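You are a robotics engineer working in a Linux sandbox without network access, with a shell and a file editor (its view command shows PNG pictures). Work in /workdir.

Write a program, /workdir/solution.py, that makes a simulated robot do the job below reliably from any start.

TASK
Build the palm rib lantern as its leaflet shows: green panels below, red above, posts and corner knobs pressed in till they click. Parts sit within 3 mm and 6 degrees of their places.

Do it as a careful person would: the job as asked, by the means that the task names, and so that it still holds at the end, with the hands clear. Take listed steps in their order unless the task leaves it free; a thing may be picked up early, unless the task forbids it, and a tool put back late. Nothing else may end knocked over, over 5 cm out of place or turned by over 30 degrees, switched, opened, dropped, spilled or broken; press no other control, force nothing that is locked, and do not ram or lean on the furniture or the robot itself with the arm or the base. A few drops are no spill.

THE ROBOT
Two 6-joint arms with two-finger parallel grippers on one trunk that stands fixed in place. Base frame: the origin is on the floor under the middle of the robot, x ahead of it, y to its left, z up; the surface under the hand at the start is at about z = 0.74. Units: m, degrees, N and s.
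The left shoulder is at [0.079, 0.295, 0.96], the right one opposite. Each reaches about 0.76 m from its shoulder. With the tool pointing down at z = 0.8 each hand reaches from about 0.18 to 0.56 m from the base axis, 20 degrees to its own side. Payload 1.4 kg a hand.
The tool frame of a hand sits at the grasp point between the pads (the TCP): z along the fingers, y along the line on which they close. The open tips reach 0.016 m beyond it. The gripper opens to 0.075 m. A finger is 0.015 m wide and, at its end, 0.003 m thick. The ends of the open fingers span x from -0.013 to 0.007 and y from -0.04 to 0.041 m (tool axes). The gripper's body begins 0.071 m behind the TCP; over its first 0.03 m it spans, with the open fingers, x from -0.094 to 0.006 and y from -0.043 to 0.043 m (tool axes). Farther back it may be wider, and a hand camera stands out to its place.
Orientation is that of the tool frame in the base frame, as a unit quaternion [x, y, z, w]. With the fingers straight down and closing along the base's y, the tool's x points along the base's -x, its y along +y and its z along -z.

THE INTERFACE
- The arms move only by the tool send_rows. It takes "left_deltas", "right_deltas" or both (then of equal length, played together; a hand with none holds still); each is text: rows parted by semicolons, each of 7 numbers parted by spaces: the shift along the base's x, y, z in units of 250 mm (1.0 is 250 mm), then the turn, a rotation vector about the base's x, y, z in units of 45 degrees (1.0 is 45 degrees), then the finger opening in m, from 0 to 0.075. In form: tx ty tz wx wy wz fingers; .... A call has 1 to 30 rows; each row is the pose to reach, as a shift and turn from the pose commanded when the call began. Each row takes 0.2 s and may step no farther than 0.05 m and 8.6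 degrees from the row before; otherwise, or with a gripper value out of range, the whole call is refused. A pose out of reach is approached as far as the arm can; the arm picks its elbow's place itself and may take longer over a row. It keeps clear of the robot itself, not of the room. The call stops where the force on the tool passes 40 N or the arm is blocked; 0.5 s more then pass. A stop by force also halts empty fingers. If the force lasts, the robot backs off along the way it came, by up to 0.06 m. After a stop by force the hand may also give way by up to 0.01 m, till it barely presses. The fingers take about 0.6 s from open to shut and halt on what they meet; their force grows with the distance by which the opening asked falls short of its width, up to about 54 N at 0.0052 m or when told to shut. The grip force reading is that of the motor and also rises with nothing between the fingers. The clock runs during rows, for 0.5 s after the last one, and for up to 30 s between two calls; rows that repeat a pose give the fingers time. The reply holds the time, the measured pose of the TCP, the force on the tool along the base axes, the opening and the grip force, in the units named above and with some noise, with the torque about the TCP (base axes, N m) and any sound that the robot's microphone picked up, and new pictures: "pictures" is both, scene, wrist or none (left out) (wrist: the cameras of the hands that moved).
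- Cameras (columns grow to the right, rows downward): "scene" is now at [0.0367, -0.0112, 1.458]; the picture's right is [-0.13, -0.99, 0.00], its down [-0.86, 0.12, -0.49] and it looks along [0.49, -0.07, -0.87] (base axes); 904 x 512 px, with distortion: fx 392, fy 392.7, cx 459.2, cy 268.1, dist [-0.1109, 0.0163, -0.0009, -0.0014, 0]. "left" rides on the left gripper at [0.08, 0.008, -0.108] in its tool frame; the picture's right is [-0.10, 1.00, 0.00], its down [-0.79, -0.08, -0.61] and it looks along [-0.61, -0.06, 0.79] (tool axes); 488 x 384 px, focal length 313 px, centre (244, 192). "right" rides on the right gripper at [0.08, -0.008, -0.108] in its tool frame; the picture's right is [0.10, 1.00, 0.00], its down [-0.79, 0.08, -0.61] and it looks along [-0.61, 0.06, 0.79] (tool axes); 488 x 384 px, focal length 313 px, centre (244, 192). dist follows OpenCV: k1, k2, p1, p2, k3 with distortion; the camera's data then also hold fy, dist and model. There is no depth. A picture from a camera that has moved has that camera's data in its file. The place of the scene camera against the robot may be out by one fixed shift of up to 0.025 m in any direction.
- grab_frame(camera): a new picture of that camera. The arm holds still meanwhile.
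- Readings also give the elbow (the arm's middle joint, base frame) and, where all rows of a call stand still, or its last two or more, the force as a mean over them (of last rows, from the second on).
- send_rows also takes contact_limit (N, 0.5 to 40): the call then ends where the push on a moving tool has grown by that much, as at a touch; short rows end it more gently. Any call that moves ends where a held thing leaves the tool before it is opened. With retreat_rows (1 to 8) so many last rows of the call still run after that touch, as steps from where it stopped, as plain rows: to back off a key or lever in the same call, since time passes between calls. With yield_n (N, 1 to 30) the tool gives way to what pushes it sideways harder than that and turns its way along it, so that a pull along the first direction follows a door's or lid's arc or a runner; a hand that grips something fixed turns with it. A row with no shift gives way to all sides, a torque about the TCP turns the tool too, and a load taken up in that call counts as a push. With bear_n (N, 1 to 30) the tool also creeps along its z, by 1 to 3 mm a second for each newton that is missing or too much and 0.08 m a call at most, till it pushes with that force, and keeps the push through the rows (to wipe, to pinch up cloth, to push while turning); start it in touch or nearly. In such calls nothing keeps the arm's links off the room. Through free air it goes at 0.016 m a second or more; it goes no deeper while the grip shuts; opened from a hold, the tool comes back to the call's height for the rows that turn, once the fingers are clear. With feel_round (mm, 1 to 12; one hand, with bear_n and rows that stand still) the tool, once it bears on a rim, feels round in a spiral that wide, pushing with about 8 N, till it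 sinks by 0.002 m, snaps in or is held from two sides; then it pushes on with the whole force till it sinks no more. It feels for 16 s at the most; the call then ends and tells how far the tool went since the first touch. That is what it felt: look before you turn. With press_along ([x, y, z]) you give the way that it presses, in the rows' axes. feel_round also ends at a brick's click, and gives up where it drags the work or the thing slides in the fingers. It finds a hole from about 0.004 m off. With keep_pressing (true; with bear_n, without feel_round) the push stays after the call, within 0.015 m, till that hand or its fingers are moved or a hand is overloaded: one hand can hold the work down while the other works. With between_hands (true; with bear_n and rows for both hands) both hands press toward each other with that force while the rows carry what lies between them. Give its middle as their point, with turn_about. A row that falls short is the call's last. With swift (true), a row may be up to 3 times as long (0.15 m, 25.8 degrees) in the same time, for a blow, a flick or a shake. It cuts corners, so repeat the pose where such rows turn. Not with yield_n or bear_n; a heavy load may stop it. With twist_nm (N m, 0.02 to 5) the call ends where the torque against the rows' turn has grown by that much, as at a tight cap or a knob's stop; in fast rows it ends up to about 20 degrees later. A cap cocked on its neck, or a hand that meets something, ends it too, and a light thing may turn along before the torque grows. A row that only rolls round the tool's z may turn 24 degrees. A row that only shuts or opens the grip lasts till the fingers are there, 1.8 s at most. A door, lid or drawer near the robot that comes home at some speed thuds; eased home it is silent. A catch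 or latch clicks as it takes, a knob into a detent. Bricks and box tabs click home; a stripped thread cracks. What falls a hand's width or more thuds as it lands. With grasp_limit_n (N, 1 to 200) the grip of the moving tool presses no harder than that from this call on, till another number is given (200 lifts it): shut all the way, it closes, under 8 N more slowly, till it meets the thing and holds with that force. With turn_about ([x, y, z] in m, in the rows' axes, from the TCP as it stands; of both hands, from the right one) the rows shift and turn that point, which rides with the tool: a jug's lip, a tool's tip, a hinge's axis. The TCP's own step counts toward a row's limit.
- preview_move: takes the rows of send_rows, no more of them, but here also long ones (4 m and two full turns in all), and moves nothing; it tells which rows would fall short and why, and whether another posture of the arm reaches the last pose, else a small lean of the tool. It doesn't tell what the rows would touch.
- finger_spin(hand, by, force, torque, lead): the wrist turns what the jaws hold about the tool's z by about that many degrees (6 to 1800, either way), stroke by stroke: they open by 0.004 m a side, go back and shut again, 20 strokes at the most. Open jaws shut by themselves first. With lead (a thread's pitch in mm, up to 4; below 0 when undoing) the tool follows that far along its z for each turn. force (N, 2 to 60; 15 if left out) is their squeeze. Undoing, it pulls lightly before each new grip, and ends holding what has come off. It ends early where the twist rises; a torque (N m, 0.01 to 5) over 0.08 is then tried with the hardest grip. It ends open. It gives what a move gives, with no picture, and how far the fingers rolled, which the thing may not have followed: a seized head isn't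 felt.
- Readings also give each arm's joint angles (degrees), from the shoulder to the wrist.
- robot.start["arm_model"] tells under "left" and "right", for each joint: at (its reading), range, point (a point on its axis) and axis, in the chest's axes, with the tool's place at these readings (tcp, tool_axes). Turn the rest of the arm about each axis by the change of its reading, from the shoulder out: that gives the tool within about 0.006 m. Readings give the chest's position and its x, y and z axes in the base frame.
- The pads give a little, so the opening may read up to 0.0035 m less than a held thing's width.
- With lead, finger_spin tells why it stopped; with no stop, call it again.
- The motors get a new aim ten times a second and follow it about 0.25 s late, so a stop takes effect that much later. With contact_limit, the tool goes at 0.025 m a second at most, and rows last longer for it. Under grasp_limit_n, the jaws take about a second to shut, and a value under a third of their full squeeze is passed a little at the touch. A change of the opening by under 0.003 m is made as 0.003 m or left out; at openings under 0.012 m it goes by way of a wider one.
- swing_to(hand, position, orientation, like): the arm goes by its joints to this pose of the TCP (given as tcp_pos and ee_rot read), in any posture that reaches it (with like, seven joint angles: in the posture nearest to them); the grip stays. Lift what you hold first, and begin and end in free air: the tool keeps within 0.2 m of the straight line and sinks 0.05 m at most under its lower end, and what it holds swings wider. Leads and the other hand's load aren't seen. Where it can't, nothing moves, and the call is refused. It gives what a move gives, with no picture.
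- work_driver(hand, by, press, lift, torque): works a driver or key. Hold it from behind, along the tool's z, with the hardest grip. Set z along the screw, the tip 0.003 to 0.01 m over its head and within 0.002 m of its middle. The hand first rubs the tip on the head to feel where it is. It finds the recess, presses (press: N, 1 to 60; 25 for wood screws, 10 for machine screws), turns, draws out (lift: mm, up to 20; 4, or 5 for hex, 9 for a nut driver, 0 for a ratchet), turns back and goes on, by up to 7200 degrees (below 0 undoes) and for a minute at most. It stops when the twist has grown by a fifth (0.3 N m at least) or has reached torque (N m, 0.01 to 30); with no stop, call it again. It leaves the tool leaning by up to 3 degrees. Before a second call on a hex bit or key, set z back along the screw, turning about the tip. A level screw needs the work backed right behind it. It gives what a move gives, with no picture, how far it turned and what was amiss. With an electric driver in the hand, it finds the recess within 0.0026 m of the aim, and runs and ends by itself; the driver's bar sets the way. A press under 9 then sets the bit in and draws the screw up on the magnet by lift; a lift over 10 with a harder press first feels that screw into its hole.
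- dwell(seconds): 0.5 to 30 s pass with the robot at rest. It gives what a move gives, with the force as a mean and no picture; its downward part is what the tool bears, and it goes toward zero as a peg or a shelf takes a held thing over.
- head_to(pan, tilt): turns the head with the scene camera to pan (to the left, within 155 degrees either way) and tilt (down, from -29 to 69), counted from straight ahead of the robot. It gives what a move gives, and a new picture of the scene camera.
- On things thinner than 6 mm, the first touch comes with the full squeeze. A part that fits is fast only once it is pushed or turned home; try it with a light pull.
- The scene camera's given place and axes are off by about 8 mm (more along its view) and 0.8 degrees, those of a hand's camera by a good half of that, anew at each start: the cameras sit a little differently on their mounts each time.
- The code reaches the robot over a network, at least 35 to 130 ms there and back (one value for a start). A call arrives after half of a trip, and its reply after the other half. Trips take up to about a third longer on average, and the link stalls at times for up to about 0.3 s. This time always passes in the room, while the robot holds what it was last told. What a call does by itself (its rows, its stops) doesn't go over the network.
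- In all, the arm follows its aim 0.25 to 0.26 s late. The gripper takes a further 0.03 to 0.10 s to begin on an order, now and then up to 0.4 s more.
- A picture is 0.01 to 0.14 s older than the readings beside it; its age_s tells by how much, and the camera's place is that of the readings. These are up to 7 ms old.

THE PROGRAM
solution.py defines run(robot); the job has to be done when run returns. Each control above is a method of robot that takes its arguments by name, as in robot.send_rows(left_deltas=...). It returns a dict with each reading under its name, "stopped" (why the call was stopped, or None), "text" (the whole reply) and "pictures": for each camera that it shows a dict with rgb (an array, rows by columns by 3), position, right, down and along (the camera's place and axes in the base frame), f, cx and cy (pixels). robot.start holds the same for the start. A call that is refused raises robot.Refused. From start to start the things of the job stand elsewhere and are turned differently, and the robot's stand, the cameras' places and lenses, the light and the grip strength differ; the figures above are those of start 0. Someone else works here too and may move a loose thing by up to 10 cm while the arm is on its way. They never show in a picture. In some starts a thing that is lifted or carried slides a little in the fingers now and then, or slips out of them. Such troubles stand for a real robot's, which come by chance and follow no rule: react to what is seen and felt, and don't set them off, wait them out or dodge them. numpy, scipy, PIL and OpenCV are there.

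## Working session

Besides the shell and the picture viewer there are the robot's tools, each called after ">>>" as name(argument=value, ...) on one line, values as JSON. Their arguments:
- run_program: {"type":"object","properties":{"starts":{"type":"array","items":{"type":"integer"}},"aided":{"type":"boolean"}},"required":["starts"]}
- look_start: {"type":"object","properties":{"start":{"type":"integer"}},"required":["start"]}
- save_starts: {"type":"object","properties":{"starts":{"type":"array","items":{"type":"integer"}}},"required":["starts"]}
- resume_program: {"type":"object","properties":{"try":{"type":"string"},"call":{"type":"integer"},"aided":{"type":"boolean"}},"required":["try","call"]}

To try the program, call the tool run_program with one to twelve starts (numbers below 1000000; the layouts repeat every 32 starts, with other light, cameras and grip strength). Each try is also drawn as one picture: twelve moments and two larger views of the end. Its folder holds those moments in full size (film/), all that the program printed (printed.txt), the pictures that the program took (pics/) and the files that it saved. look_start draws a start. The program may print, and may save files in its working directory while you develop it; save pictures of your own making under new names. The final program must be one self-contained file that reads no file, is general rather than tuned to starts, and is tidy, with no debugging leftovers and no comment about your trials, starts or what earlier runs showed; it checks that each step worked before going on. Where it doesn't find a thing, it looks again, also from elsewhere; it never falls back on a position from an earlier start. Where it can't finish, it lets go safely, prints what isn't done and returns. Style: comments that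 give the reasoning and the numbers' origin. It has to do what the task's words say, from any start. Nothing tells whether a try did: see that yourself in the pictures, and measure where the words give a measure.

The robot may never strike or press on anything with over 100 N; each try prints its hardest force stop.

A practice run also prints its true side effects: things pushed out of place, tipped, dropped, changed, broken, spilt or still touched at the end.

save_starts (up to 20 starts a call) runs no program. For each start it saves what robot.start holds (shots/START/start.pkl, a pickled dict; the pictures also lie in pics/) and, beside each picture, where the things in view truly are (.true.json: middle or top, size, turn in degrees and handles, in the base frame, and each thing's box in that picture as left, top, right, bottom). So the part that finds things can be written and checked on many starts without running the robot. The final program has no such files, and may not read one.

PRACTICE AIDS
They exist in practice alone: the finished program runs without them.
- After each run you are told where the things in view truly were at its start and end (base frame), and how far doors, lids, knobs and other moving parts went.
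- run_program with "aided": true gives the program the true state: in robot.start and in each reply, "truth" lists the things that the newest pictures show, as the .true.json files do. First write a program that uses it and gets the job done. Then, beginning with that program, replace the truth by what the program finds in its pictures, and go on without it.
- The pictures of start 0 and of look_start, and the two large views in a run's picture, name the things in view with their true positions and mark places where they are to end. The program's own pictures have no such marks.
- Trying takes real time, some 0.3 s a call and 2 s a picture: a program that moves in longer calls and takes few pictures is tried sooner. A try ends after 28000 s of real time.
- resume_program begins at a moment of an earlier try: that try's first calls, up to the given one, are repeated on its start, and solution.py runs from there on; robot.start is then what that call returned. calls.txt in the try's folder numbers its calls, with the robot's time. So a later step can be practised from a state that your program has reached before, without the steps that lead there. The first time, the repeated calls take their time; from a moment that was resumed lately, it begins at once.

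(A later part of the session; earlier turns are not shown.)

```bash
cd /workdir; cat src/p3*.py
```

```text
# -------------------------------------------------------------------------------------- vision

def step_up(value, low, high):
    return np.clip((value - low) / (high - low), 0, 1)


def colour_shares(rgb):
    """How well each pixel fits each colour class, from 0 to 1.

    In the plane of log(R/G) and log(G/B) a material keeps its direction from light to shade: red
    weave lies at 15 degrees, brown wood at 40, pale wood at 68, green weave at 112, the table at 220.
    """
    smooth = cv2.GaussianBlur(rgb, (0, 0), 0.6)
    logs = np.log(smooth + 6)
    a, b = logs[..., 0] - logs[..., 1], logs[..., 1] - logs[..., 2]
    hue, strength = np.degrees(np.arctan2(b, a) + np.pi / 3) % 360 - 60, np.hypot(a, b)
    brightness = smooth.mean(2)

    def hues(low, high, least):
        return step_up(hue, low - 4, low + 4) * step_up(hue, high + 4, high - 4) * step_up(strength, least / 2, least * 1.5)

    blue = hues(185, 260, 0.12)
    table = np.median(brightness[blue > 0.9]) if (blue > 0.9).mean() > 0.01 else 130.0
    grey = step_up(strength, 0.3, 0.15)
    return np.stack([blue, hues(-10, 52, 0.12), hues(52, 90, 0.22), hues(90, 150, 0.25), hues(-10, 28, 0.3),
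                     grey * (1 - blue) * step_up(brightness, 0.5 * table, 0.8 * table),
                     step_up(strength, 0.4, 0.25) * step_up(brightness, 0.85 * table, 0.65 * table)]).astype(np.float32)


class Picture:
    def __init__(self, data):
        self.rgb = data["rgb"].astype(np.float32)
        self.shares = colour_shares(self.rgb)
        self.light = np.log(cv2.GaussianBlur(self.rgb.mean(2), (0, 0), 0.6) + 20)[None]
        self.size = np.array(self.rgb.shape[1::-1])
        self.focal = np.array([data["f"], data.get("fy", data["f"])])
        self.centre = np.array([data["cx"], data["cy"]]) - 0.5  # the cameras count from a pixel's corner
        self.distortion = data.get("dist", np.zeros(5))
        self.given = shift(*data["position"])
        self.given[:3, :3] = Rotation.from_matrix(np.c_[data["right"], data["down"], data["along"]]).as_matrix()
        self.blinds = np.zeros((0, 4))  # balls over the arms that stand in the picture

    def project(self, points):
        """Pixels of points in the camera's frame; points behind or far beside it land outside."""
        depth = np.maximum(points[..., 2], 1e-6)
        x, y = np.clip(points[..., 0] / depth, -1.8, 1.8), np.clip(points[..., 1] / depth, -1.8, 1.8)
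        k1, k2, p1, p2, k3 = self.distortion
        if k1:
            r = x * x + y * y
            radial = 1 + r * (k1 + r * (k2 + r * k3))
            x, y = x * radial + 2 * p1 * x * y + p2 * (r + 2 * x * x), y * radial + 2 * p2 * x * y + p1 * (r + 2 * y * y)
        return np.stack([x, y], -1) * self.focal + self.centre

    def shows(self, pixels, border=5):
        return ((pixels > border) & (pixels < self.size - 1 - border)).all(-1)

    def shares_at(self, points, *colours, layers=None):
        """The shares of the given colour classes at the points; 0 outside the picture."""
        pixels = self.project(points)
        u, v = np.moveaxis(np.clip(np.rint(pixels), 0, self.size - 1).astype(int), -1, 0)
        shown = self.shows(pixels, 0)
        return [(self.shares if layers is None else layers)[colour, v, u] * shown for colour in colours]

    def covered(self, things, camera):
        """Mask of the pixels that these things account for, with a rim of one pixel."""
        mask = np.zeros(self.rgb.shape[:2], np.uint8)
        for thing in things:
            for solid in thing.kind.solids:
                corners = carry(inverse(camera) @ thing.pose, solid.corners)
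                if corners[:, 2].min() > 0.01:
                    cv2.fillConvexPoly(mask, cv2.convexHull(np.rint(self.project(corners)).astype(np.int32)), 1)
        return cv2.dilate(mask, np.ones((3, 3), np.uint8))

    def border(self, own, behind, inner, outer):
        """How much the pairs of points look like a thing of one class ending before another.

        Deep shade and a grazing view take the colour out of wood, so the end of the background
        counts as much as the end of the thing's colour; both together count most.
        """
        own_in, behind_in = self.shares_at(inner, own, behind)
        own_out, behind_out = self.shares_at(outer, own, behind)
        ends, begins = own_in * (1 - own_out), behind_out * (1 - behind_in)
        return 0.65 * (ends + begins) - 0.3 * ends * begins

    def contrast(self, inner, outer):
        """How much the pairs of points differ in brightness, from 0 to 1."""
        one, other = (self.shares_at(points, 0, layers=self.light)[0] for points in (inner, outer))
        return step_up(np.abs(one - other), 0.05, 0.5) * (one * other > 0)

    def colour(self, points):
        """Interpolated RGB at points of shape (rows, columns, 3)."""
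        return cv2.remap(self.rgb, self.project(points).astype(np.float32), None, cv2.INTER_LINEAR,
                         borderMode=cv2.BORDER_REPLICATE)


def first_hits(things, eye, targets):
    """Casts rays from the eye through the targets.

    Returns how far each gets, as a share of the way to its target, and the colour and the index
    of the thing that it meets (-1 for none).
    """
    way, colour, met = np.full(len(targets), np.inf), np.full(len(targets), -1), np.full(len(targets), -1)
    for index, thing in enumerate(things):
        to_local = inverse(thing.pose)
        origin = carry(to_local, eye[None])[0]
        rays = carry(to_local, targets) - origin
        heading = unit(rays)
        if not (length(np.cross(heading, origin)) < thing.kind.radius).any():
            continue
        for solid in thing.kind.solids:
            near = np.flatnonzero(length(np.cross(heading, solid.centre - origin)) < solid.radius)
            rate = rays[near] @ solid.planes[:, :3].T + 1e-12
            crossing = -(solid.planes[:, :3] @ origin + solid.planes[:, 3]) / rate
            enters, leaves = np.where(rate < 0, crossing, 0).max(1), np.where(rate > 0, crossing, np.inf).min(1)
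            hit = (enters < leaves) & (enters < way[near])
            way[near[hit]], colour[near[hit]], met[near[hit]] = enters[hit], solid.colour, index
    return way, colour, met


def behind_balls(balls, eye, targets):
    """Whether the way from the eye to each target passes through one of the balls."""
    rays, centres = targets - eye, balls[:, :3] - eye
    nearest = np.clip(rays @ centres.T / (rays ** 2).sum(1)[:, None], 0, 1)
    return (length(nearest[..., None] * rays[:, None] - centres) < balls[:, 3]).any(1)


def edge_frames(kind, eyes, focal):
    """For eye(s) in the kind's frame: which edge samples are outline, which are creases facing the
    eye, and the step in space that moves each of them outward by one pixel."""
    view = kind.points - eyes[..., None, :]
    one, other = (view * kind.one_face).sum(-1) < 0, (view * kind.other_face).sum(-1) < 0
    out = unit(np.cross(kind.steps, view))
    out *= np.where((out * (kind.one_face + kind.other_face)).sum(-1) < 0, -1, 1)[..., None]
    return one != other, one & other & kind.creases, out * length(view)[..., None] / focal


class Outline:
    """The edge samples of a thing that a camera should see, in the thing's own frame.

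    Samples are 'bold' where the colour class changes across the edge: those cannot be taken for a
    shadow's edge, so they alone decide whether the thing is there.
    """

    def __init__(self, thing, others, picture, camera):
        kind, pose = thing.kind, thing.pose
        seen = inverse(camera) @ pose
        eye = inverse(seen)[:3, 3]
        outline, crease, out = edge_frames(kind, eye, picture.focal[0])
        keep = np.flatnonzero((outline | crease) & picture.shows(picture.project(carry(seen, kind.points))))
        points, out = kind.points[keep], out[keep]
        lifted = points + 0.3 * MM * unit(kind.one_face + kind.other_face)[keep]
        probes = carry(pose, np.vstack([lifted, points - 1.5 * out, points + 2.5 * out]))
        things = [thing] + [other for other in others if other is not thing]
        way, colour, met = (a.reshape(3, -1) for a in first_hits(things, camera[:3, 3], probes))
        clear = (way[0] > 0.995) & ((way[1:] > 0.99) | (met[1:] == 0)).all(0)
        clear &= ~behind_balls(picture.blinds, camera[:3, 3], probes[:len(keep)])
        bold = outline[keep] & (colour[1] == kind.colours[keep]) & (colour[2] != colour[1])
        steps = kind.steps[keep]
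        pixels = length(np.cross(steps, unit(points - eye))) / length(out)
        self.points, self.out, self.bold = points[clear], out[clear], bold[clear]
        self.along = unit(steps[clear]) * length(self.out)[:, None]
        self.colours, self.pixels = kind.colours[keep][clear], pixels[clear]
        self.behind = np.where(colour[2] < 0, BLUE, colour[2])[clear]

    def telling(self):
        return self.pixels[self.bold].sum() + 0.2 * self.pixels.sum() > 25

    def search(self, picture, seen, covariance, rng):
        """The twist within the covariance that best lays the edges on changes of colour or brightness.

        Random guesses are drawn ever closer round the best ones, with ever finer probes.
        """
        bold, faint = (rng.permutation(np.flatnonzero(self.bold == flag))[:count] for flag, count in ((True, 100), (False, 50)))
        weight = min(0.6 * self.pixels[~self.bold].sum() / self.pixels[self.bold].sum(), 0.5) / max(len(faint), 1)
        values, vectors = np.linalg.eigh(covariance)
        root = vectors * np.sqrt(np.maximum(values, 0))
        mean, scatter = np.zeros(6), 1.4 * np.eye(6)
        for _ in range(6):
            draws = np.vstack([mean, mean + rng.standard_normal((1200, 6)) @ scatter.T])
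            poses = seen @ nudge(draws @ root.T)
            probe = np.clip(self.doubt(root @ scatter @ scatter.T @ root.T) / 4, 1.8, 8)
            across_bold, across_faint = ([carry(poses, self.points[chosen] + side * probe * self.out[chosen])
                                          for side in (-1, 1)] for chosen in (bold, faint))
            score = picture.border(self.colours[bold], self.behind[bold], *across_bold).mean(1)
            score += weight * picture.contrast(*across_faint).sum(1)
            best = draws[np.argsort((draws ** 2).sum(1) / 2 - 60 * score)[:30]]
            mean = best[0]
            scatter = np.linalg.cholesky(0.8 * np.cov(best.T) + 0.1 * scatter @ scatter.T)
        return root @ mean

    def slopes(self):
        """Pixels by which each sample moves outward, per unit of the thing's twist."""
        gradient = self.out / (self.out ** 2).sum(1)[:, None]
        return np.c_[gradient, np.cross(self.points, gradient)]

    def doubt(self, covariance):
        """How many pixels the less certain edges may be off."""
        slopes = self.slopes()
        return np.sqrt(np.percentile(((slopes @ covariance) * slopes).sum(1), 80))

    def match(self, picture, seen, reach):
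        """Each sample's offset to the likeliest edge within reach (pixels), and whether it has one."""
        steps = np.arange(-reach - 0.5, reach + 0.6, 0.5)
        lines = self.points[:, None] + self.out[:, None] * steps[:, None]

        def moved(by):
            return carry(seen, lines + by[:, None])

        middle = sum(picture.colour(moved(self.along * k + self.out * 0.5))
                     - picture.colour(moved(self.along * k - self.out * 0.5)) for k in (-1.2, 0, 1.2)) / 3
        slope = length(middle)
        contrast = slope / (picture.colour(moved(0 * self.out)).mean(2) + 40)
        border = picture.border(self.colours[:, None], self.behind[:, None], moved(-1.8 * self.out), moved(2.2 * self.out))
        score = np.minimum(contrast, 0.4) * np.where(self.bold[:, None], np.maximum(border, 0.05), 0.3)
        before, peak, after = slope[:, :-2], slope[:, 1:-1], slope[:, 2:]
        score = score[:, 1:-1] * ((peak >= before) & (peak > after))
        rows, best = np.arange(len(lines)), (score * np.exp(-(steps[1:-1] / reach) ** 2)).argmax(1)
        between = 0.25 * (before - after) / np.minimum(before - 2 * peak + after, -1e-6)
        return steps[best + 1] + between[rows, best], score[rows, best] > 0.025

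    def fit(self, picture, seen, covariance, twist):
        """Refines the twist.  Returns it, the normal equations of the edges, and the share that fits."""
        slopes = self.slopes()
        # Neighbouring samples err alike, so every 12 pixels of edge count as one look good to 0.4 pixels.
        worth = np.minimum(self.pixels / 12, 1) / 0.4 ** 2 * np.where(self.bold, 1, 0.5)
        for reach, tolerance in ((4, 2.0), (3, 1.2), (2, 0.8), (2, 0.8)):
            offsets, found = self.match(picture, seen @ nudge(twist), reach)
            wanted = offsets + slopes @ twist
            for _ in range(3):
                weights = found * worth / (1 + ((wanted - slopes @ twist) / tolerance) ** 2) ** 2
                information, pull = slopes.T * weights @ slopes, slopes.T * weights @ wanted
                twist = covariance @ np.linalg.solve(np.eye(6) + information @ covariance, pull)
        fits = found & (np.abs(wanted - slopes @ twist) < 1.2)
        return twist, information, pull, np.average(fits, weights=self.pixels * np.where(self.bold, 1, 0.1))


def propose(kind, rests, picture, camera, known, area):
    """Likely poses of a kind of thing on the table, best first, each with a score from 0 to 1.

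    rests are the ways in which it may lie at the origin, area the ranges of x and y.  A pose scores
    where its outline parts the thing's colour from the table's, or from a thing that is known.
    """
    size, to_camera = np.ptp(kind.cloud, axis=0).max(), inverse(camera)
    tile = max(0.048, size / 2)
    covered = picture.covered(known, camera)
    layers = np.stack([picture.shares[kind.colour] * (1 - covered), np.maximum(picture.shares[BLUE], 0.5 * covered), covered])
    within = np.array(box(*[np.arange(-tile / 2, tile / 2, max(0.004, size / 35))] * 2, [0]))
    found = []
    for centre in np.array(box(*[np.arange(low + tile / 2, high + tile / 2, tile) for low, high in area], [TABLE])):
        # Most tiles can be passed over, as they show too little of the colour for the thing's size.
        around = within[:, None] * max(1.5, 1.2 * size / tile) + centre + np.outer([0, 0.5, 1], Z) * min(size, 0.03)
        if picture.shares_at(carry(to_camera, around), 0, layers=layers)[0].mean() < min(0.2, 8 * size ** 2):
            continue
        for rest in rests:
            pose = shift(*centre) @ rest
            outline = Outline(SimpleNamespace(kind=kind, pose=pose), [], picture, camera)
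            chosen = np.flatnonzero(outline.bold & (outline.colours == kind.colour) & (outline.behind == BLUE))
            chosen = chosen[::1 + len(chosen) // 50]
            if len(chosen) < 6:
                continue
            probe = outline.out[chosen] * (3 if size > 0.07 else 1.5)
            inner, outer = (carry(to_camera, carry(pose, outline.points[chosen] + k * probe) + within[:, None])
                            for k in (-1, 1.3))
            own, hidden = picture.shares_at(inner, 0, 2, layers=layers)
            table, = picture.shares_at(outer, 1, layers=layers)
            weights = outline.pixels[chosen] + 1e-6
            # What known things hide counts neither way, up to a half of the outline.
            scores = (own * table) @ weights / np.maximum((1 - hidden) @ weights, weights.sum() / 2)
            found.append((scores.max(), shift(*within[scores.argmax()]) @ pose))
    best = []
    for score, pose in sorted(found, key=lambda pair: -pair[0]):
        if all(length(pose[:2, 3] - other[:2, 3]) > 0.02 for _, other in best):
            best.append((score, pose))
    return best
```

```bash
cd /workdir; cat src/p4*.py
```

```text
# ---------------------------------------------------------------------------- the world's model

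class Estimate:
    """Something with unknowns in the filter; slots says where they lie in its state."""

    def __init__(self, world, deviations):
        self.world = world
        self.slots = slice(len(world.covariance), len(world.covariance) + len(deviations))
        world.covariance = np.pad(world.covariance, (0, len(deviations)))
        world.estimates.append(self)
        self.loosen(deviations)

    def loosen(self, deviations):
        self.world.covariance[self.slots, self.slots] += np.diag(np.square(deviations))

    def forget(self, deviations):
        self.world.covariance[self.slots] = self.world.covariance[:, self.slots] = 0
        self.loosen(deviations)


class Thing(Estimate):
    """A rigid thing that rides on its parent: a rack, the base, a hand, a finger's arm or nothing."""

    def __init__(self, world, kind, local, deviations, parent=None):
        super().__init__(world, deviations)
        self.kind, self.local, self.parent = kind, local, parent
        world.things.append(self)

    @property
    def pose(self):
        return self.local if self.parent is None else self.parent.pose @ self.local

    def jacobian(self):
        """(6, states): the twist of the pose, about the base origin, per error of the state."""
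        out = np.zeros((6, len(self.world.covariance))) if self.parent is None else self.parent.jacobian()
        out[:, self.slots] += adjoint(self.pose)
        return out

    def correct(self, change):
        self.local = self.local @ nudge(change)

    def hand_over(self, parent):
        """Gives the thing another parent, and keeps what is known of where it is."""
        pose, before = self.pose, self.jacobian()
        change = np.eye(len(self.world.covariance))
        change[self.slots] = adjoint(inverse(pose)) @ (before if parent is None else before - parent.jacobian())
        self.world.covariance = change @ self.world.covariance @ change.T
        self.parent, self.local = parent, pose if parent is None else inverse(parent.pose) @ pose

    def loosen_about(self, frame, deviations):
        """Allows for a further twist, with these deviations in the axes of the given pose."""
        root = adjoint(inverse(self.pose) @ frame) * deviations
        self.world.covariance[self.slots, self.slots] += root @ root.T

    def put(self, parent, local, deviations):
        self.parent, self.local = parent, local
        self.forget(deviations)


class Camera(Estimate):
    """A camera whose given pose is off by an unknown twist; it rides on an arm or on the head."""

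    def __init__(self, world, deviations, arm=None):
        super().__init__(world, deviations)
        self.arm, self.error, self.given = arm, np.eye(4), np.eye(4)

    @property
    def pose(self):
        pose = self.given @ self.error
        return pose if self.arm is None else self.arm.pose @ pose

    def jacobian(self):
        out = np.zeros((6, len(self.world.covariance))) if self.arm is None else self.arm.jacobian()
        out[:, self.slots] += adjoint(self.pose)
        return out

    def correct(self, change):
        self.error = self.error @ nudge(change)


class Linkage(Estimate):
    """Where an arm's tool truly is.

    Each true joint angle is its reading plus an offset, a sag that grows with the load, backlash
    on the side that it came from, and a small drift that fades as the arm moves on.  The arm's
    stand also leans and sits a little off.  The priors are the spread seen in calibrations.
    """

    SAG, BACKLASH = np.array([0, 0.05, 0.05, 0.5, 0.6, 0]), np.array([0.12, 0.02, 0, 0.01, 0.01, 0.02])
    DRIFT = np.array([0.04, 0.04, 0.04, 0.06, 0.06, 0.06])
    DEVIATIONS = np.r_[np.full(6, 2.5), [0, 0.08, 0.08, 0.3, 0.5, 0], [0.05] + [0.03] * 5, DRIFT,
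                       spread(4 * MM, [0.7, 0.7, 0])]

    def __init__(self, world, side):
        super().__init__(world, self.DEVIATIONS)
        self.side, self.sign = side, SIDES[side]
        self.errors = np.r_[np.zeros(6), self.SAG, self.BACKLASH, np.zeros(6)]
        self.shoulder = self.leaning = shift(*SHOULDER * [1, self.sign, 1])
        self.read, self.slack = None, np.zeros(6)
        self.camera = Camera(world, spread([3.2 * MM, 3.2 * MM, 6.5 * MM], 0.27), self)
        self.fingers = [Thing(world, kind, np.eye(4), np.zeros(6), self) for kind in FINGERS.values()]

    def error_terms(self, joints, slack):
        return np.hstack([np.eye(6), np.diag(gravity_torques(self.sign, joints)), np.diag(slack), np.eye(6)])

    def reading_for(self, joints):
        return joints - self.error_terms(joints, np.zeros(6)) @ self.errors

    def pose_at(self, joints):
        return self.stand @ tool_pose(self.sign, joints)

    def joints_at(self, pose):
        return joints_for(self.sign, inverse(self.stand) @ pose)

    def correct(self, change):
        self.errors = self.errors + change[:24]
        self.leaning = self.leaning @ nudge(change[24:])
        self.stand = self.leaning @ inverse(self.shoulder)
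        self.joints = self.read + self.error_terms(self.read, self.slack) @ self.errors
        self.pose = self.pose_at(self.joints)

    def jacobian(self):
        out = np.zeros((6, len(self.world.covariance)))
        by_joint = adjoint(self.stand) @ joint_twists(self.sign, self.joints)
        out[:, self.slots] = np.c_[by_joint @ np.radians(self.error_terms(self.read, self.slack)), adjoint(self.leaning)]
        return out

    def take_readings(self, reply):
        self.opening = reply[self.side + "_opening"]
        for side, finger in zip(FINGERS, self.fingers):
            finger.local = shift(y=side * self.opening / 2)
        axes = Rotation.from_quat(reply[self.side + "_ee_rot"]).as_matrix()
        self.take_pose(reply[self.side + "_tcp_pos"], axes, np.delete(reply[self.side + "_joint angles"], 2))

    def take_pose(self, position, axes, coarse_joints):
        """The joints are worked out from the tool's pose, which is given with more digits."""
        self.read_pose = shift(*position)
        self.read_pose[:3, :3] = axes
        read = joints_for(self.sign, self.read_pose)
        if not joint_room(read) > -5:
            read = coarse_joints
        if self.read is not None:
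            moved = read - self.read
            self.slack = np.clip(self.slack - moved / self.BACKLASH[0], -1, 1)
            self.fade(np.exp(-np.maximum(np.abs(moved) - 0.12, 0).sum() / 25))  # 0.12: the readings' rounding
        self.read = read
        self.correct(np.zeros(30))

    def fade(self, kept, deviations=DRIFT):
        """Keeps only this share of what was known of the drift."""
        drift, kept = slice(self.slots.start + 18, self.slots.start + 24), kept * np.ones(6)
        self.errors = self.errors * np.r_[np.ones(18), kept]
        self.world.covariance[drift] *= kept[:, None]
        self.world.covariance[:, drift] *= kept
        self.world.covariance[drift, drift] += np.diag((1 - kept ** 2) * deviations ** 2)


class World:
    """One extended Kalman filter over the robot's errors and the poses of all things."""

    # What the shapes' models and the pictures' edges cannot be trusted below.
    FLOOR = np.diag(spread(0.15 * MM, 0.08) ** 2)

    def __init__(self):
        self.covariance, self.estimates, self.things = np.zeros((0, 0)), [], []
        self.rng = np.random.default_rng(0)

    def relative(self, thing, other):
        """Jacobian and covariance of a thing's twist, in its own axes, against something else."""
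        jacobian = adjoint(inverse(thing.pose)) @ (thing.jacobian() - other.jacobian())
        return jacobian, jacobian @ self.covariance @ jacobian.T

    def steer(self, thing, other, twist, information, pull):
        """Moves all estimates to agree with a sighting of the thing, off by about this twist against
        the other.  Returns by how much the covariance may shrink for it."""
        measured = inverse(other.pose) @ thing.pose @ nudge(twist)
        total = np.zeros(len(self.covariance))
        for _ in range(3):  # the first errors are degrees, too large for one linear step
            jacobian, covariance = self.relative(thing, other)
            gain = self.covariance @ jacobian.T @ np.linalg.inv(np.eye(6) + information @ (covariance + self.FLOOR))
            left = twist_of(inverse(thing.pose) @ other.pose @ measured)
            change = gain @ (pull + information @ (left + jacobian @ total - twist)) - total
            total += change
            for estimate in self.estimates:
                estimate.correct(change[estimate.slots])
        return gain @ information @ (jacobian @ self.covariance)

    def absorb(self, *sighting):
        shrunk = self.covariance - self.steer(*sighting)
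        self.covariance = (shrunk + shrunk.T) / 2

    def snapshot(self):
        return self.covariance.copy(), [dict(vars(estimate)) for estimate in self.estimates]

    def restore(self, snapshot):
        self.covariance = snapshot[0].copy()
        for estimate, fields in zip(self.estimates, snapshot[1]):
            vars(estimate).update(fields)

    def observe(self, thing, picture, camera, enough=0.55, doubt=np.inf):
        """Fits a thing in a picture and learns from it if enough of its edges fit.

        Returns the share that fits, or None if too little of the thing should be in view, or if its
        edges are more pixels in doubt than given.
        """
        outline = Outline(thing, self.things, picture, camera.pose)
        covariance = self.relative(thing, camera)[1] + self.FLOOR
        if not outline.telling() or outline.doubt(covariance) > doubt:
            return None
        seen, twist = inverse(camera.pose) @ thing.pose, np.zeros(6)
        if outline.doubt(covariance) > 1.5 and outline.bold.sum() >= 4:
            twist = outline.search(picture, seen, covariance, self.rng)
            # What hides what is worked out anew, with all else moved as that find suggests.
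            before, firm = self.snapshot(), np.linalg.inv(self.FLOOR)
            self.steer(thing, camera, twist, firm, firm @ twist)
            outline = Outline(thing, self.things, picture, camera.pose)
            self.restore(before)
            if not outline.telling():
                return None
        twist, information, pull, share = outline.fit(picture, seen, covariance, twist)
        if twist @ np.linalg.solve(covariance, twist) > 60:  # far beyond what was thought possible
            share = 0.0
        if share >= enough:
            self.absorb(thing, camera, twist, information, pull)
        return share

    def locate(self, thing, rests, picture, camera, area):
        """Looks all over the area for a thing that lies on the table; True if it is there."""
        before = self.snapshot()
        known = [other for other in self.things if other is not thing]
        tried = []
        for score, pose in propose(thing.kind, rests, picture, camera.pose, known, area)[:3]:
            if score < 0.25:
                break
            # The guess says where it is for this camera; where it is on the table is left open.
            level = adjoint(inverse(pose) @ shift(*pose[:3, 3]))
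            thing.put(None, pose, np.zeros(6))
            self.covariance[thing.slots, thing.slots] = level @ np.diag(on_table(0.1, 4 * bool(thing.kind.turns)) ** 2) @ level.T
            back = np.linalg.inv(level)
            self.absorb(thing, camera, np.zeros(6), back.T @ np.diag([1, 1, 0, 0, 0, 0]) @ back / (4 * MM) ** 2, np.zeros(6))
            share = self.observe(thing, picture, camera)
            if share is None:  # mostly hidden, so the colours alone must do
                share = 0.55 * (score > 0.6)
            if share >= 0.55:
                tried.append((share + score, self.snapshot()))
            self.restore(before)
        if tried:
            self.restore(max(tried, key=lambda pair: pair[0])[1])
        return bool(tried)


def on_table(metres, degrees):
    """Deviations of a thing that stands on the table, so can only slide and turn."""
    return spread([metres, metres, 0.1 * MM], [0.05, 0.05, degrees])


def upright(kind):
    """The ways in which a kind can stand, in steps of 7.5 degrees."""
    return turn("z", np.arange(-180, 180, 7.5) / kind.turns)[::kind.turns] if kind.turns else np.eye(4)[None]
```

```bash
cd /workdir; cat src/p5*.py
```

```text
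# -------------------------------------------------------------------------------------- motion

def between(start, end, shares):
    """Poses on the straight way from one pose to another."""
    poses = shift(*(start[:3, 3] + np.outer(shares, end[:3, 3] - start[:3, 3])).T)
    whole = Rotation.from_matrix(end[:3, :3] @ start[:3, :3].T).as_rotvec()
    poses[:, :3, :3] = Rotation.from_rotvec(np.outer(shares, whole)).as_matrix() @ start[:3, :3]
    return poses


def ease(share):
    return 0.15 * share + 0.85 * share ** 2 * (3 - 2 * share)


def step_sizes(poses):
    """Metres and degrees from each pose to the next."""
    steps = twist_of(inverse(poses[:-1]) @ poses[1:])
    return length(steps[:, :3]), np.degrees(length(steps[:, 3:]))


class Arm(Linkage):
    """Moves one arm by true poses: it plans round the things and undoes the readings' errors."""

    # Swung out to the side, clear of the scene camera's view and of the other arm.
    PARKED = np.array([-60.0, -10, 100, 80, 90, 0])
    # Shoulder, elbow and wrist with the hand drawn up high over all things.
    RAISED = np.array([-8.0, 75, 75])
    # Shoulder and elbow are shaken against each other, so that the tool itself hardly moves.
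    SHAKE = np.array([1, 1, -1, 1, 1, 1])
    # N m per radian, from the torques read against the joints' lag while pressing.
    STIFFNESS = np.array([80, 80, 80, 10, 10, 10])

    def __init__(self, bench, side):
        super().__init__(bench, side)
        self.bench, self.held, self.other = bench, None, None
        self.take_readings(bench.robot.start)
        self.camera.given = inverse(self.read_pose) @ Picture(bench.robot.start["pictures"][side]).given
        self.command, self.grip, self.astray = self.read_pose, self.opening, False
        self.lead = np.zeros(6)  # how far the joints' command has been found to need to run ahead

    # ---- room

    def gaps(self, joints, opening=None, skip=(), load=None, others=None, higher=0.0):
        """The least gap to anything, for each row of true joint angles and with the arm so much higher.

        load is a kind and its pose in the tool frame, to be carried along.  others are the postures
        of the other arm to allow for, if not the present one.
        """
        joints = np.atleast_2d(joints)
        hand = hand_balls(self.sign, self.opening if opening is None else opening)
        if load:
            hand = np.vstack([hand, np.c_[carry(load[1], load[0].cloud), np.zeros(len(load[0].cloud))]])
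        links = link_balls(self.sign, joints)
        points = np.concatenate([carry(self.pose_at(joints), hand[:, :3]), carry(self.stand, links[:, :10, :3])], 1)
        flat = np.asfortranarray(points.reshape(-1, 3) + higher * Z)
        gaps = np.minimum(flat[:, 2] - TABLE, DECK.gaps(self.stand, flat) - 0.008)
        for thing in self.world.things:
            if len(thing.kind.blocks) and thing not in skip and thing is not self.held:
                gaps = np.minimum(gaps, thing.kind.gaps(thing.pose, flat))
        gaps = (gaps.reshape(len(joints), -1) - np.r_[hand[:, 3], links[0, :10, 3]]).min(1)
        return np.minimum(gaps, self.apart(joints, others))

    def apart(self, joints, others=None):
        """The gap to the other arm alone."""
        links = link_balls(self.sign, joints)
        others = link_balls(self.other.sign, self.other.joints if others is None else others).reshape(-1, 4)
        gaps = length(links[:, :, None, :3] - others[:, :3]) - links[:, :, None, 3] - others[:, 3]
        return np.minimum(gaps.min((1, 2)) - 0.005, FAR)

    def blinds(self):
        """Balls over all of the arm but the fingers, whose shape is known better."""
        hand = hand_balls(self.sign, 0.0)
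        hand = np.vstack([hand[hand[:, 3] > 0], np.array(box([-80, -45, -10], [-35, 0, 35], [-88], [25])) * MM])
        links = link_balls(self.sign, self.joints)[:10]
        return np.vstack([np.c_[carry(self.pose, hand[:, :3]), hand[:, 3]], links])

    def load(self):
        return self.held and (self.held.kind, self.held.local)

    def route(self, goal, margin):
        """Corners of a way in joint space to the goal that keeps the margin, except near its ends."""
        start = self.joints
        ends = self.gaps([start, goal], load=self.load())
        places = self.pose_at(np.array([start, goal]))[:, :3, 3]

        def clear(a, b):
            path = a + np.outer(np.linspace(0, 1, 2 + int(np.abs(b - a).max() / 1.5)), b - a)
            away = length(self.pose_at(path)[:, None, :3, 3] - places)
            needed = np.minimum((ends - 1.5 * MM + 0.15 * away).min(1), margin)
            return all((self.gaps(path[k::5], load=self.load()) >= needed[k::5]).all() for k in (2, 0, 3, 1, 4) if k < len(path))

        def onward(tree):
            """Steps to try from a tree of ways: up from its root at first, then at random from any end."""
            root = tree[0][0]
            for k in (1, 2, 3, 4):
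                yield tree[0], self.joints_at(shift(z=0.04 * k) @ self.pose_at(root))
                yield tree[0], np.r_[root[0], root[1:4] + k / 4 * (self.RAISED - root[1:4]), root[4:]]
            for _ in range(120):
                way = tree[rng.integers(len(tree))]
                step = rng.normal(0, [20, 12, 15, 20, 15, 25]) + np.r_[0, (self.RAISED - way[-1][1:4]) / 2, 0, 0]
                yield way, way[-1] + rng.uniform(0.15, 1) * step

        if clear(start, goal):
            return [goal]
        outs, ins, rng = [[start]], [[goal]], self.world.rng
        for steps in zip(onward(outs), onward(ins)):
            for (way, end), tree, others in zip(steps, (outs, ins), (ins, outs)):
                if joint_room(end) > 1 and clear(way[-1], end):
                    tree.append(way + [end])
                    for other in sorted(others, key=lambda other: length(other[-1] - end))[:3]:
                        if clear(end, other[-1]):
                            out, into = (tree[-1], other) if tree is outs else (other, tree[-1])
                            return out[1:] + into[::-1]
        if margin > 0.015:
            return self.route(goal, margin / 2)
        raise Trouble(f"no clear way for the {self.side} arm")

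    # ---- moves

    def send(self, poses, grip=None, **options):
        """Plays commanded poses as rows.  Returns the last reply."""
        self.grip = self.grip if grip is None else float(np.clip(grip, 0, 0.075))
        for first in range(0, len(poses), 30):
            part = np.array(poses[first:first + 30])
            turns = Rotation.from_matrix(part[:, :3, :3] @ self.command[:3, :3].T).as_rotvec(degrees=True)
            rows = np.c_[(part[:, :3, 3] - self.command[:3, 3]) / 0.25, turns / 45, np.full(len(part), self.grip)]
            text = "; ".join(" ".join(f"{value:.6f}" for value in row) for row in rows)
            reply = self.bench.call("send_rows", **{self.side + "_deltas": text}, **options)
            self.command = part[-1]
            if reply["stopped"] or any("reach" in key for key in reply):
                # Where the robot has left its command is not told; it lies near the reading.
                self.command, self.astray, self.lead = self.read_pose, True, np.zeros(6)
                break
        return reply

    def regain(self):
        """Ties the command to a known pose again, which only swing_to takes.  Needs free air."""
        if self.astray:
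            self.bench.call("swing_to", hand=self.side, position=self.command[:3, 3].tolist(),
                            orientation=Rotation.from_matrix(self.command[:3, :3]).as_quat().tolist())
            self.astray = False

    def command_for(self, joints):
        if joint_room(joints) < -5:
            raise Trouble(f"out of the {self.side} arm's reach")
        return tool_pose(self.sign, self.reading_for(joints) + self.lead)

    def travel(self, goal, margin=0.03, grip=None):
        """Goes to these true joint angles through free air."""
        self.regain()
        self.lead = np.zeros(6)
        start, poses = joints_for(self.sign, self.command), []
        for corner in self.route(goal, margin):
            corner = self.reading_for(corner)
            for count in itertools.count(2):
                # Easing in and out, and a pause at each corner, keep the lagging arm on its way.
                share = np.linspace(0, 1, count)
                leg = tool_pose(self.sign, start + np.outer(ease(share), corner - start))
                metres, degrees = step_sizes(leg)
                if metres.max() < 0.046 and degrees.max() < 8.2 and metres[-1] < 0.012:
                    break
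            start, poses = corner, poses + list(leg[1:]) + [leg[-1]]
        # For half a second after a brisk stop the hand can be degrees from its reading.
        reply = self.send(poses + poses[-1:] * 2, grip)
        if self.astray:
            raise Trouble(f"the {self.side} arm was stopped on its way: {reply['stopped']}")

    def glide(self, pose, step=0.01, **options):
        """Goes straight to a true pose, by so many metres a row."""
        end = self.command_for(self.joints_at(pose))
        metres, degrees = step_sizes(np.array([self.command, end]))
        count = int(max(metres[0] / step, degrees[0] / 4)) + 1
        return self.send(between(self.command, end, ease(np.r_[1:count + 1, count, count] / count)), **options)

    def set_grip(self, opening, **options):
        return self.send([self.command] * 2, grip=opening, **options)

    def miss(self, pose, points):
        """How far points of the tool are from where they would be at this pose; height counts less."""
        return length((carry(self.pose, points) - carry(pose, points)) * [1, 1, 0.4]).max()

    def strain(self, force):
        """How far the joints' commands must run ahead for the tool to push with this force.

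        The wrist is so soft that a command straight down would bend it and shove the work aside.
        """
        wrench = np.r_[force, np.cross(self.read_pose[:3, 3], force)]
        return np.degrees(joint_twists(self.sign, self.read).T @ wrench / self.STIFFNESS)

    def pulse(self, force):
        """Pushes with a force that swells and ebbs in one call; a strained arm at rest counts as blocked."""
        swell = np.r_[1:11, 10:-1:-1, 0] / 10
        return self.send(tool_pose(self.sign, joints_for(self.sign, self.command) + np.outer(swell, self.strain(force))))

    def shiver(self, poses, amplitudes, push=0.0):
        """Goes along true poses with the joints' commands shaken to and fro by so many degrees, and
        bearing down with so many newtons.

        Friction holds each joint up to 0.6 degrees short of its command.  A shake of that size frees
        them all and hardly shows at the tool.
        """
        joints = self.joints_at(poses)
        if joint_room(joints).min() < -5:
            raise Trouble(f"out of the {self.side} arm's reach")
        shake = np.outer(amplitudes * np.resize([1, 1, -1, -1], len(poses)), self.SHAKE)
        joints = joints + self.reading_for(joints[-1]) - joints[-1] + self.lead + self.strain(-push * Z)
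        self.send(tool_pose(self.sign, np.vstack([joints + shake, joints[-1]])))
        # The shake leaves the backlash somewhere in the middle.
        self.slack = np.zeros(6)
        self.fade([0.3, 0.9, 0.9, 0.9, 0.9, 0.9], np.maximum(self.DRIFT, 0.7 * self.BACKLASH))
        self.correct(np.zeros(30))

    def settle(self, pose, points, within, tries=4):
        """Brings the tool to a true pose close by.  Every move ends with a chance error of about half
        a millimetre, so only a part of what a dying shake leaves is added to the next command."""
        for attempt in range(tries):
            if self.miss(pose, points) < within:
                return
            if attempt:
                self.lead = self.lead + 0.4 * (self.joints_at(pose) - self.joints)
            elif self.miss(pose, points) > 0.006:
                self.glide(pose)
            self.shiver(np.array([pose] * 28), np.linspace(0.7, 0.1, 28))

    def park(self):
        if np.abs(self.joints - self.PARKED).max() > 8:
            self.travel(self.PARKED)
```

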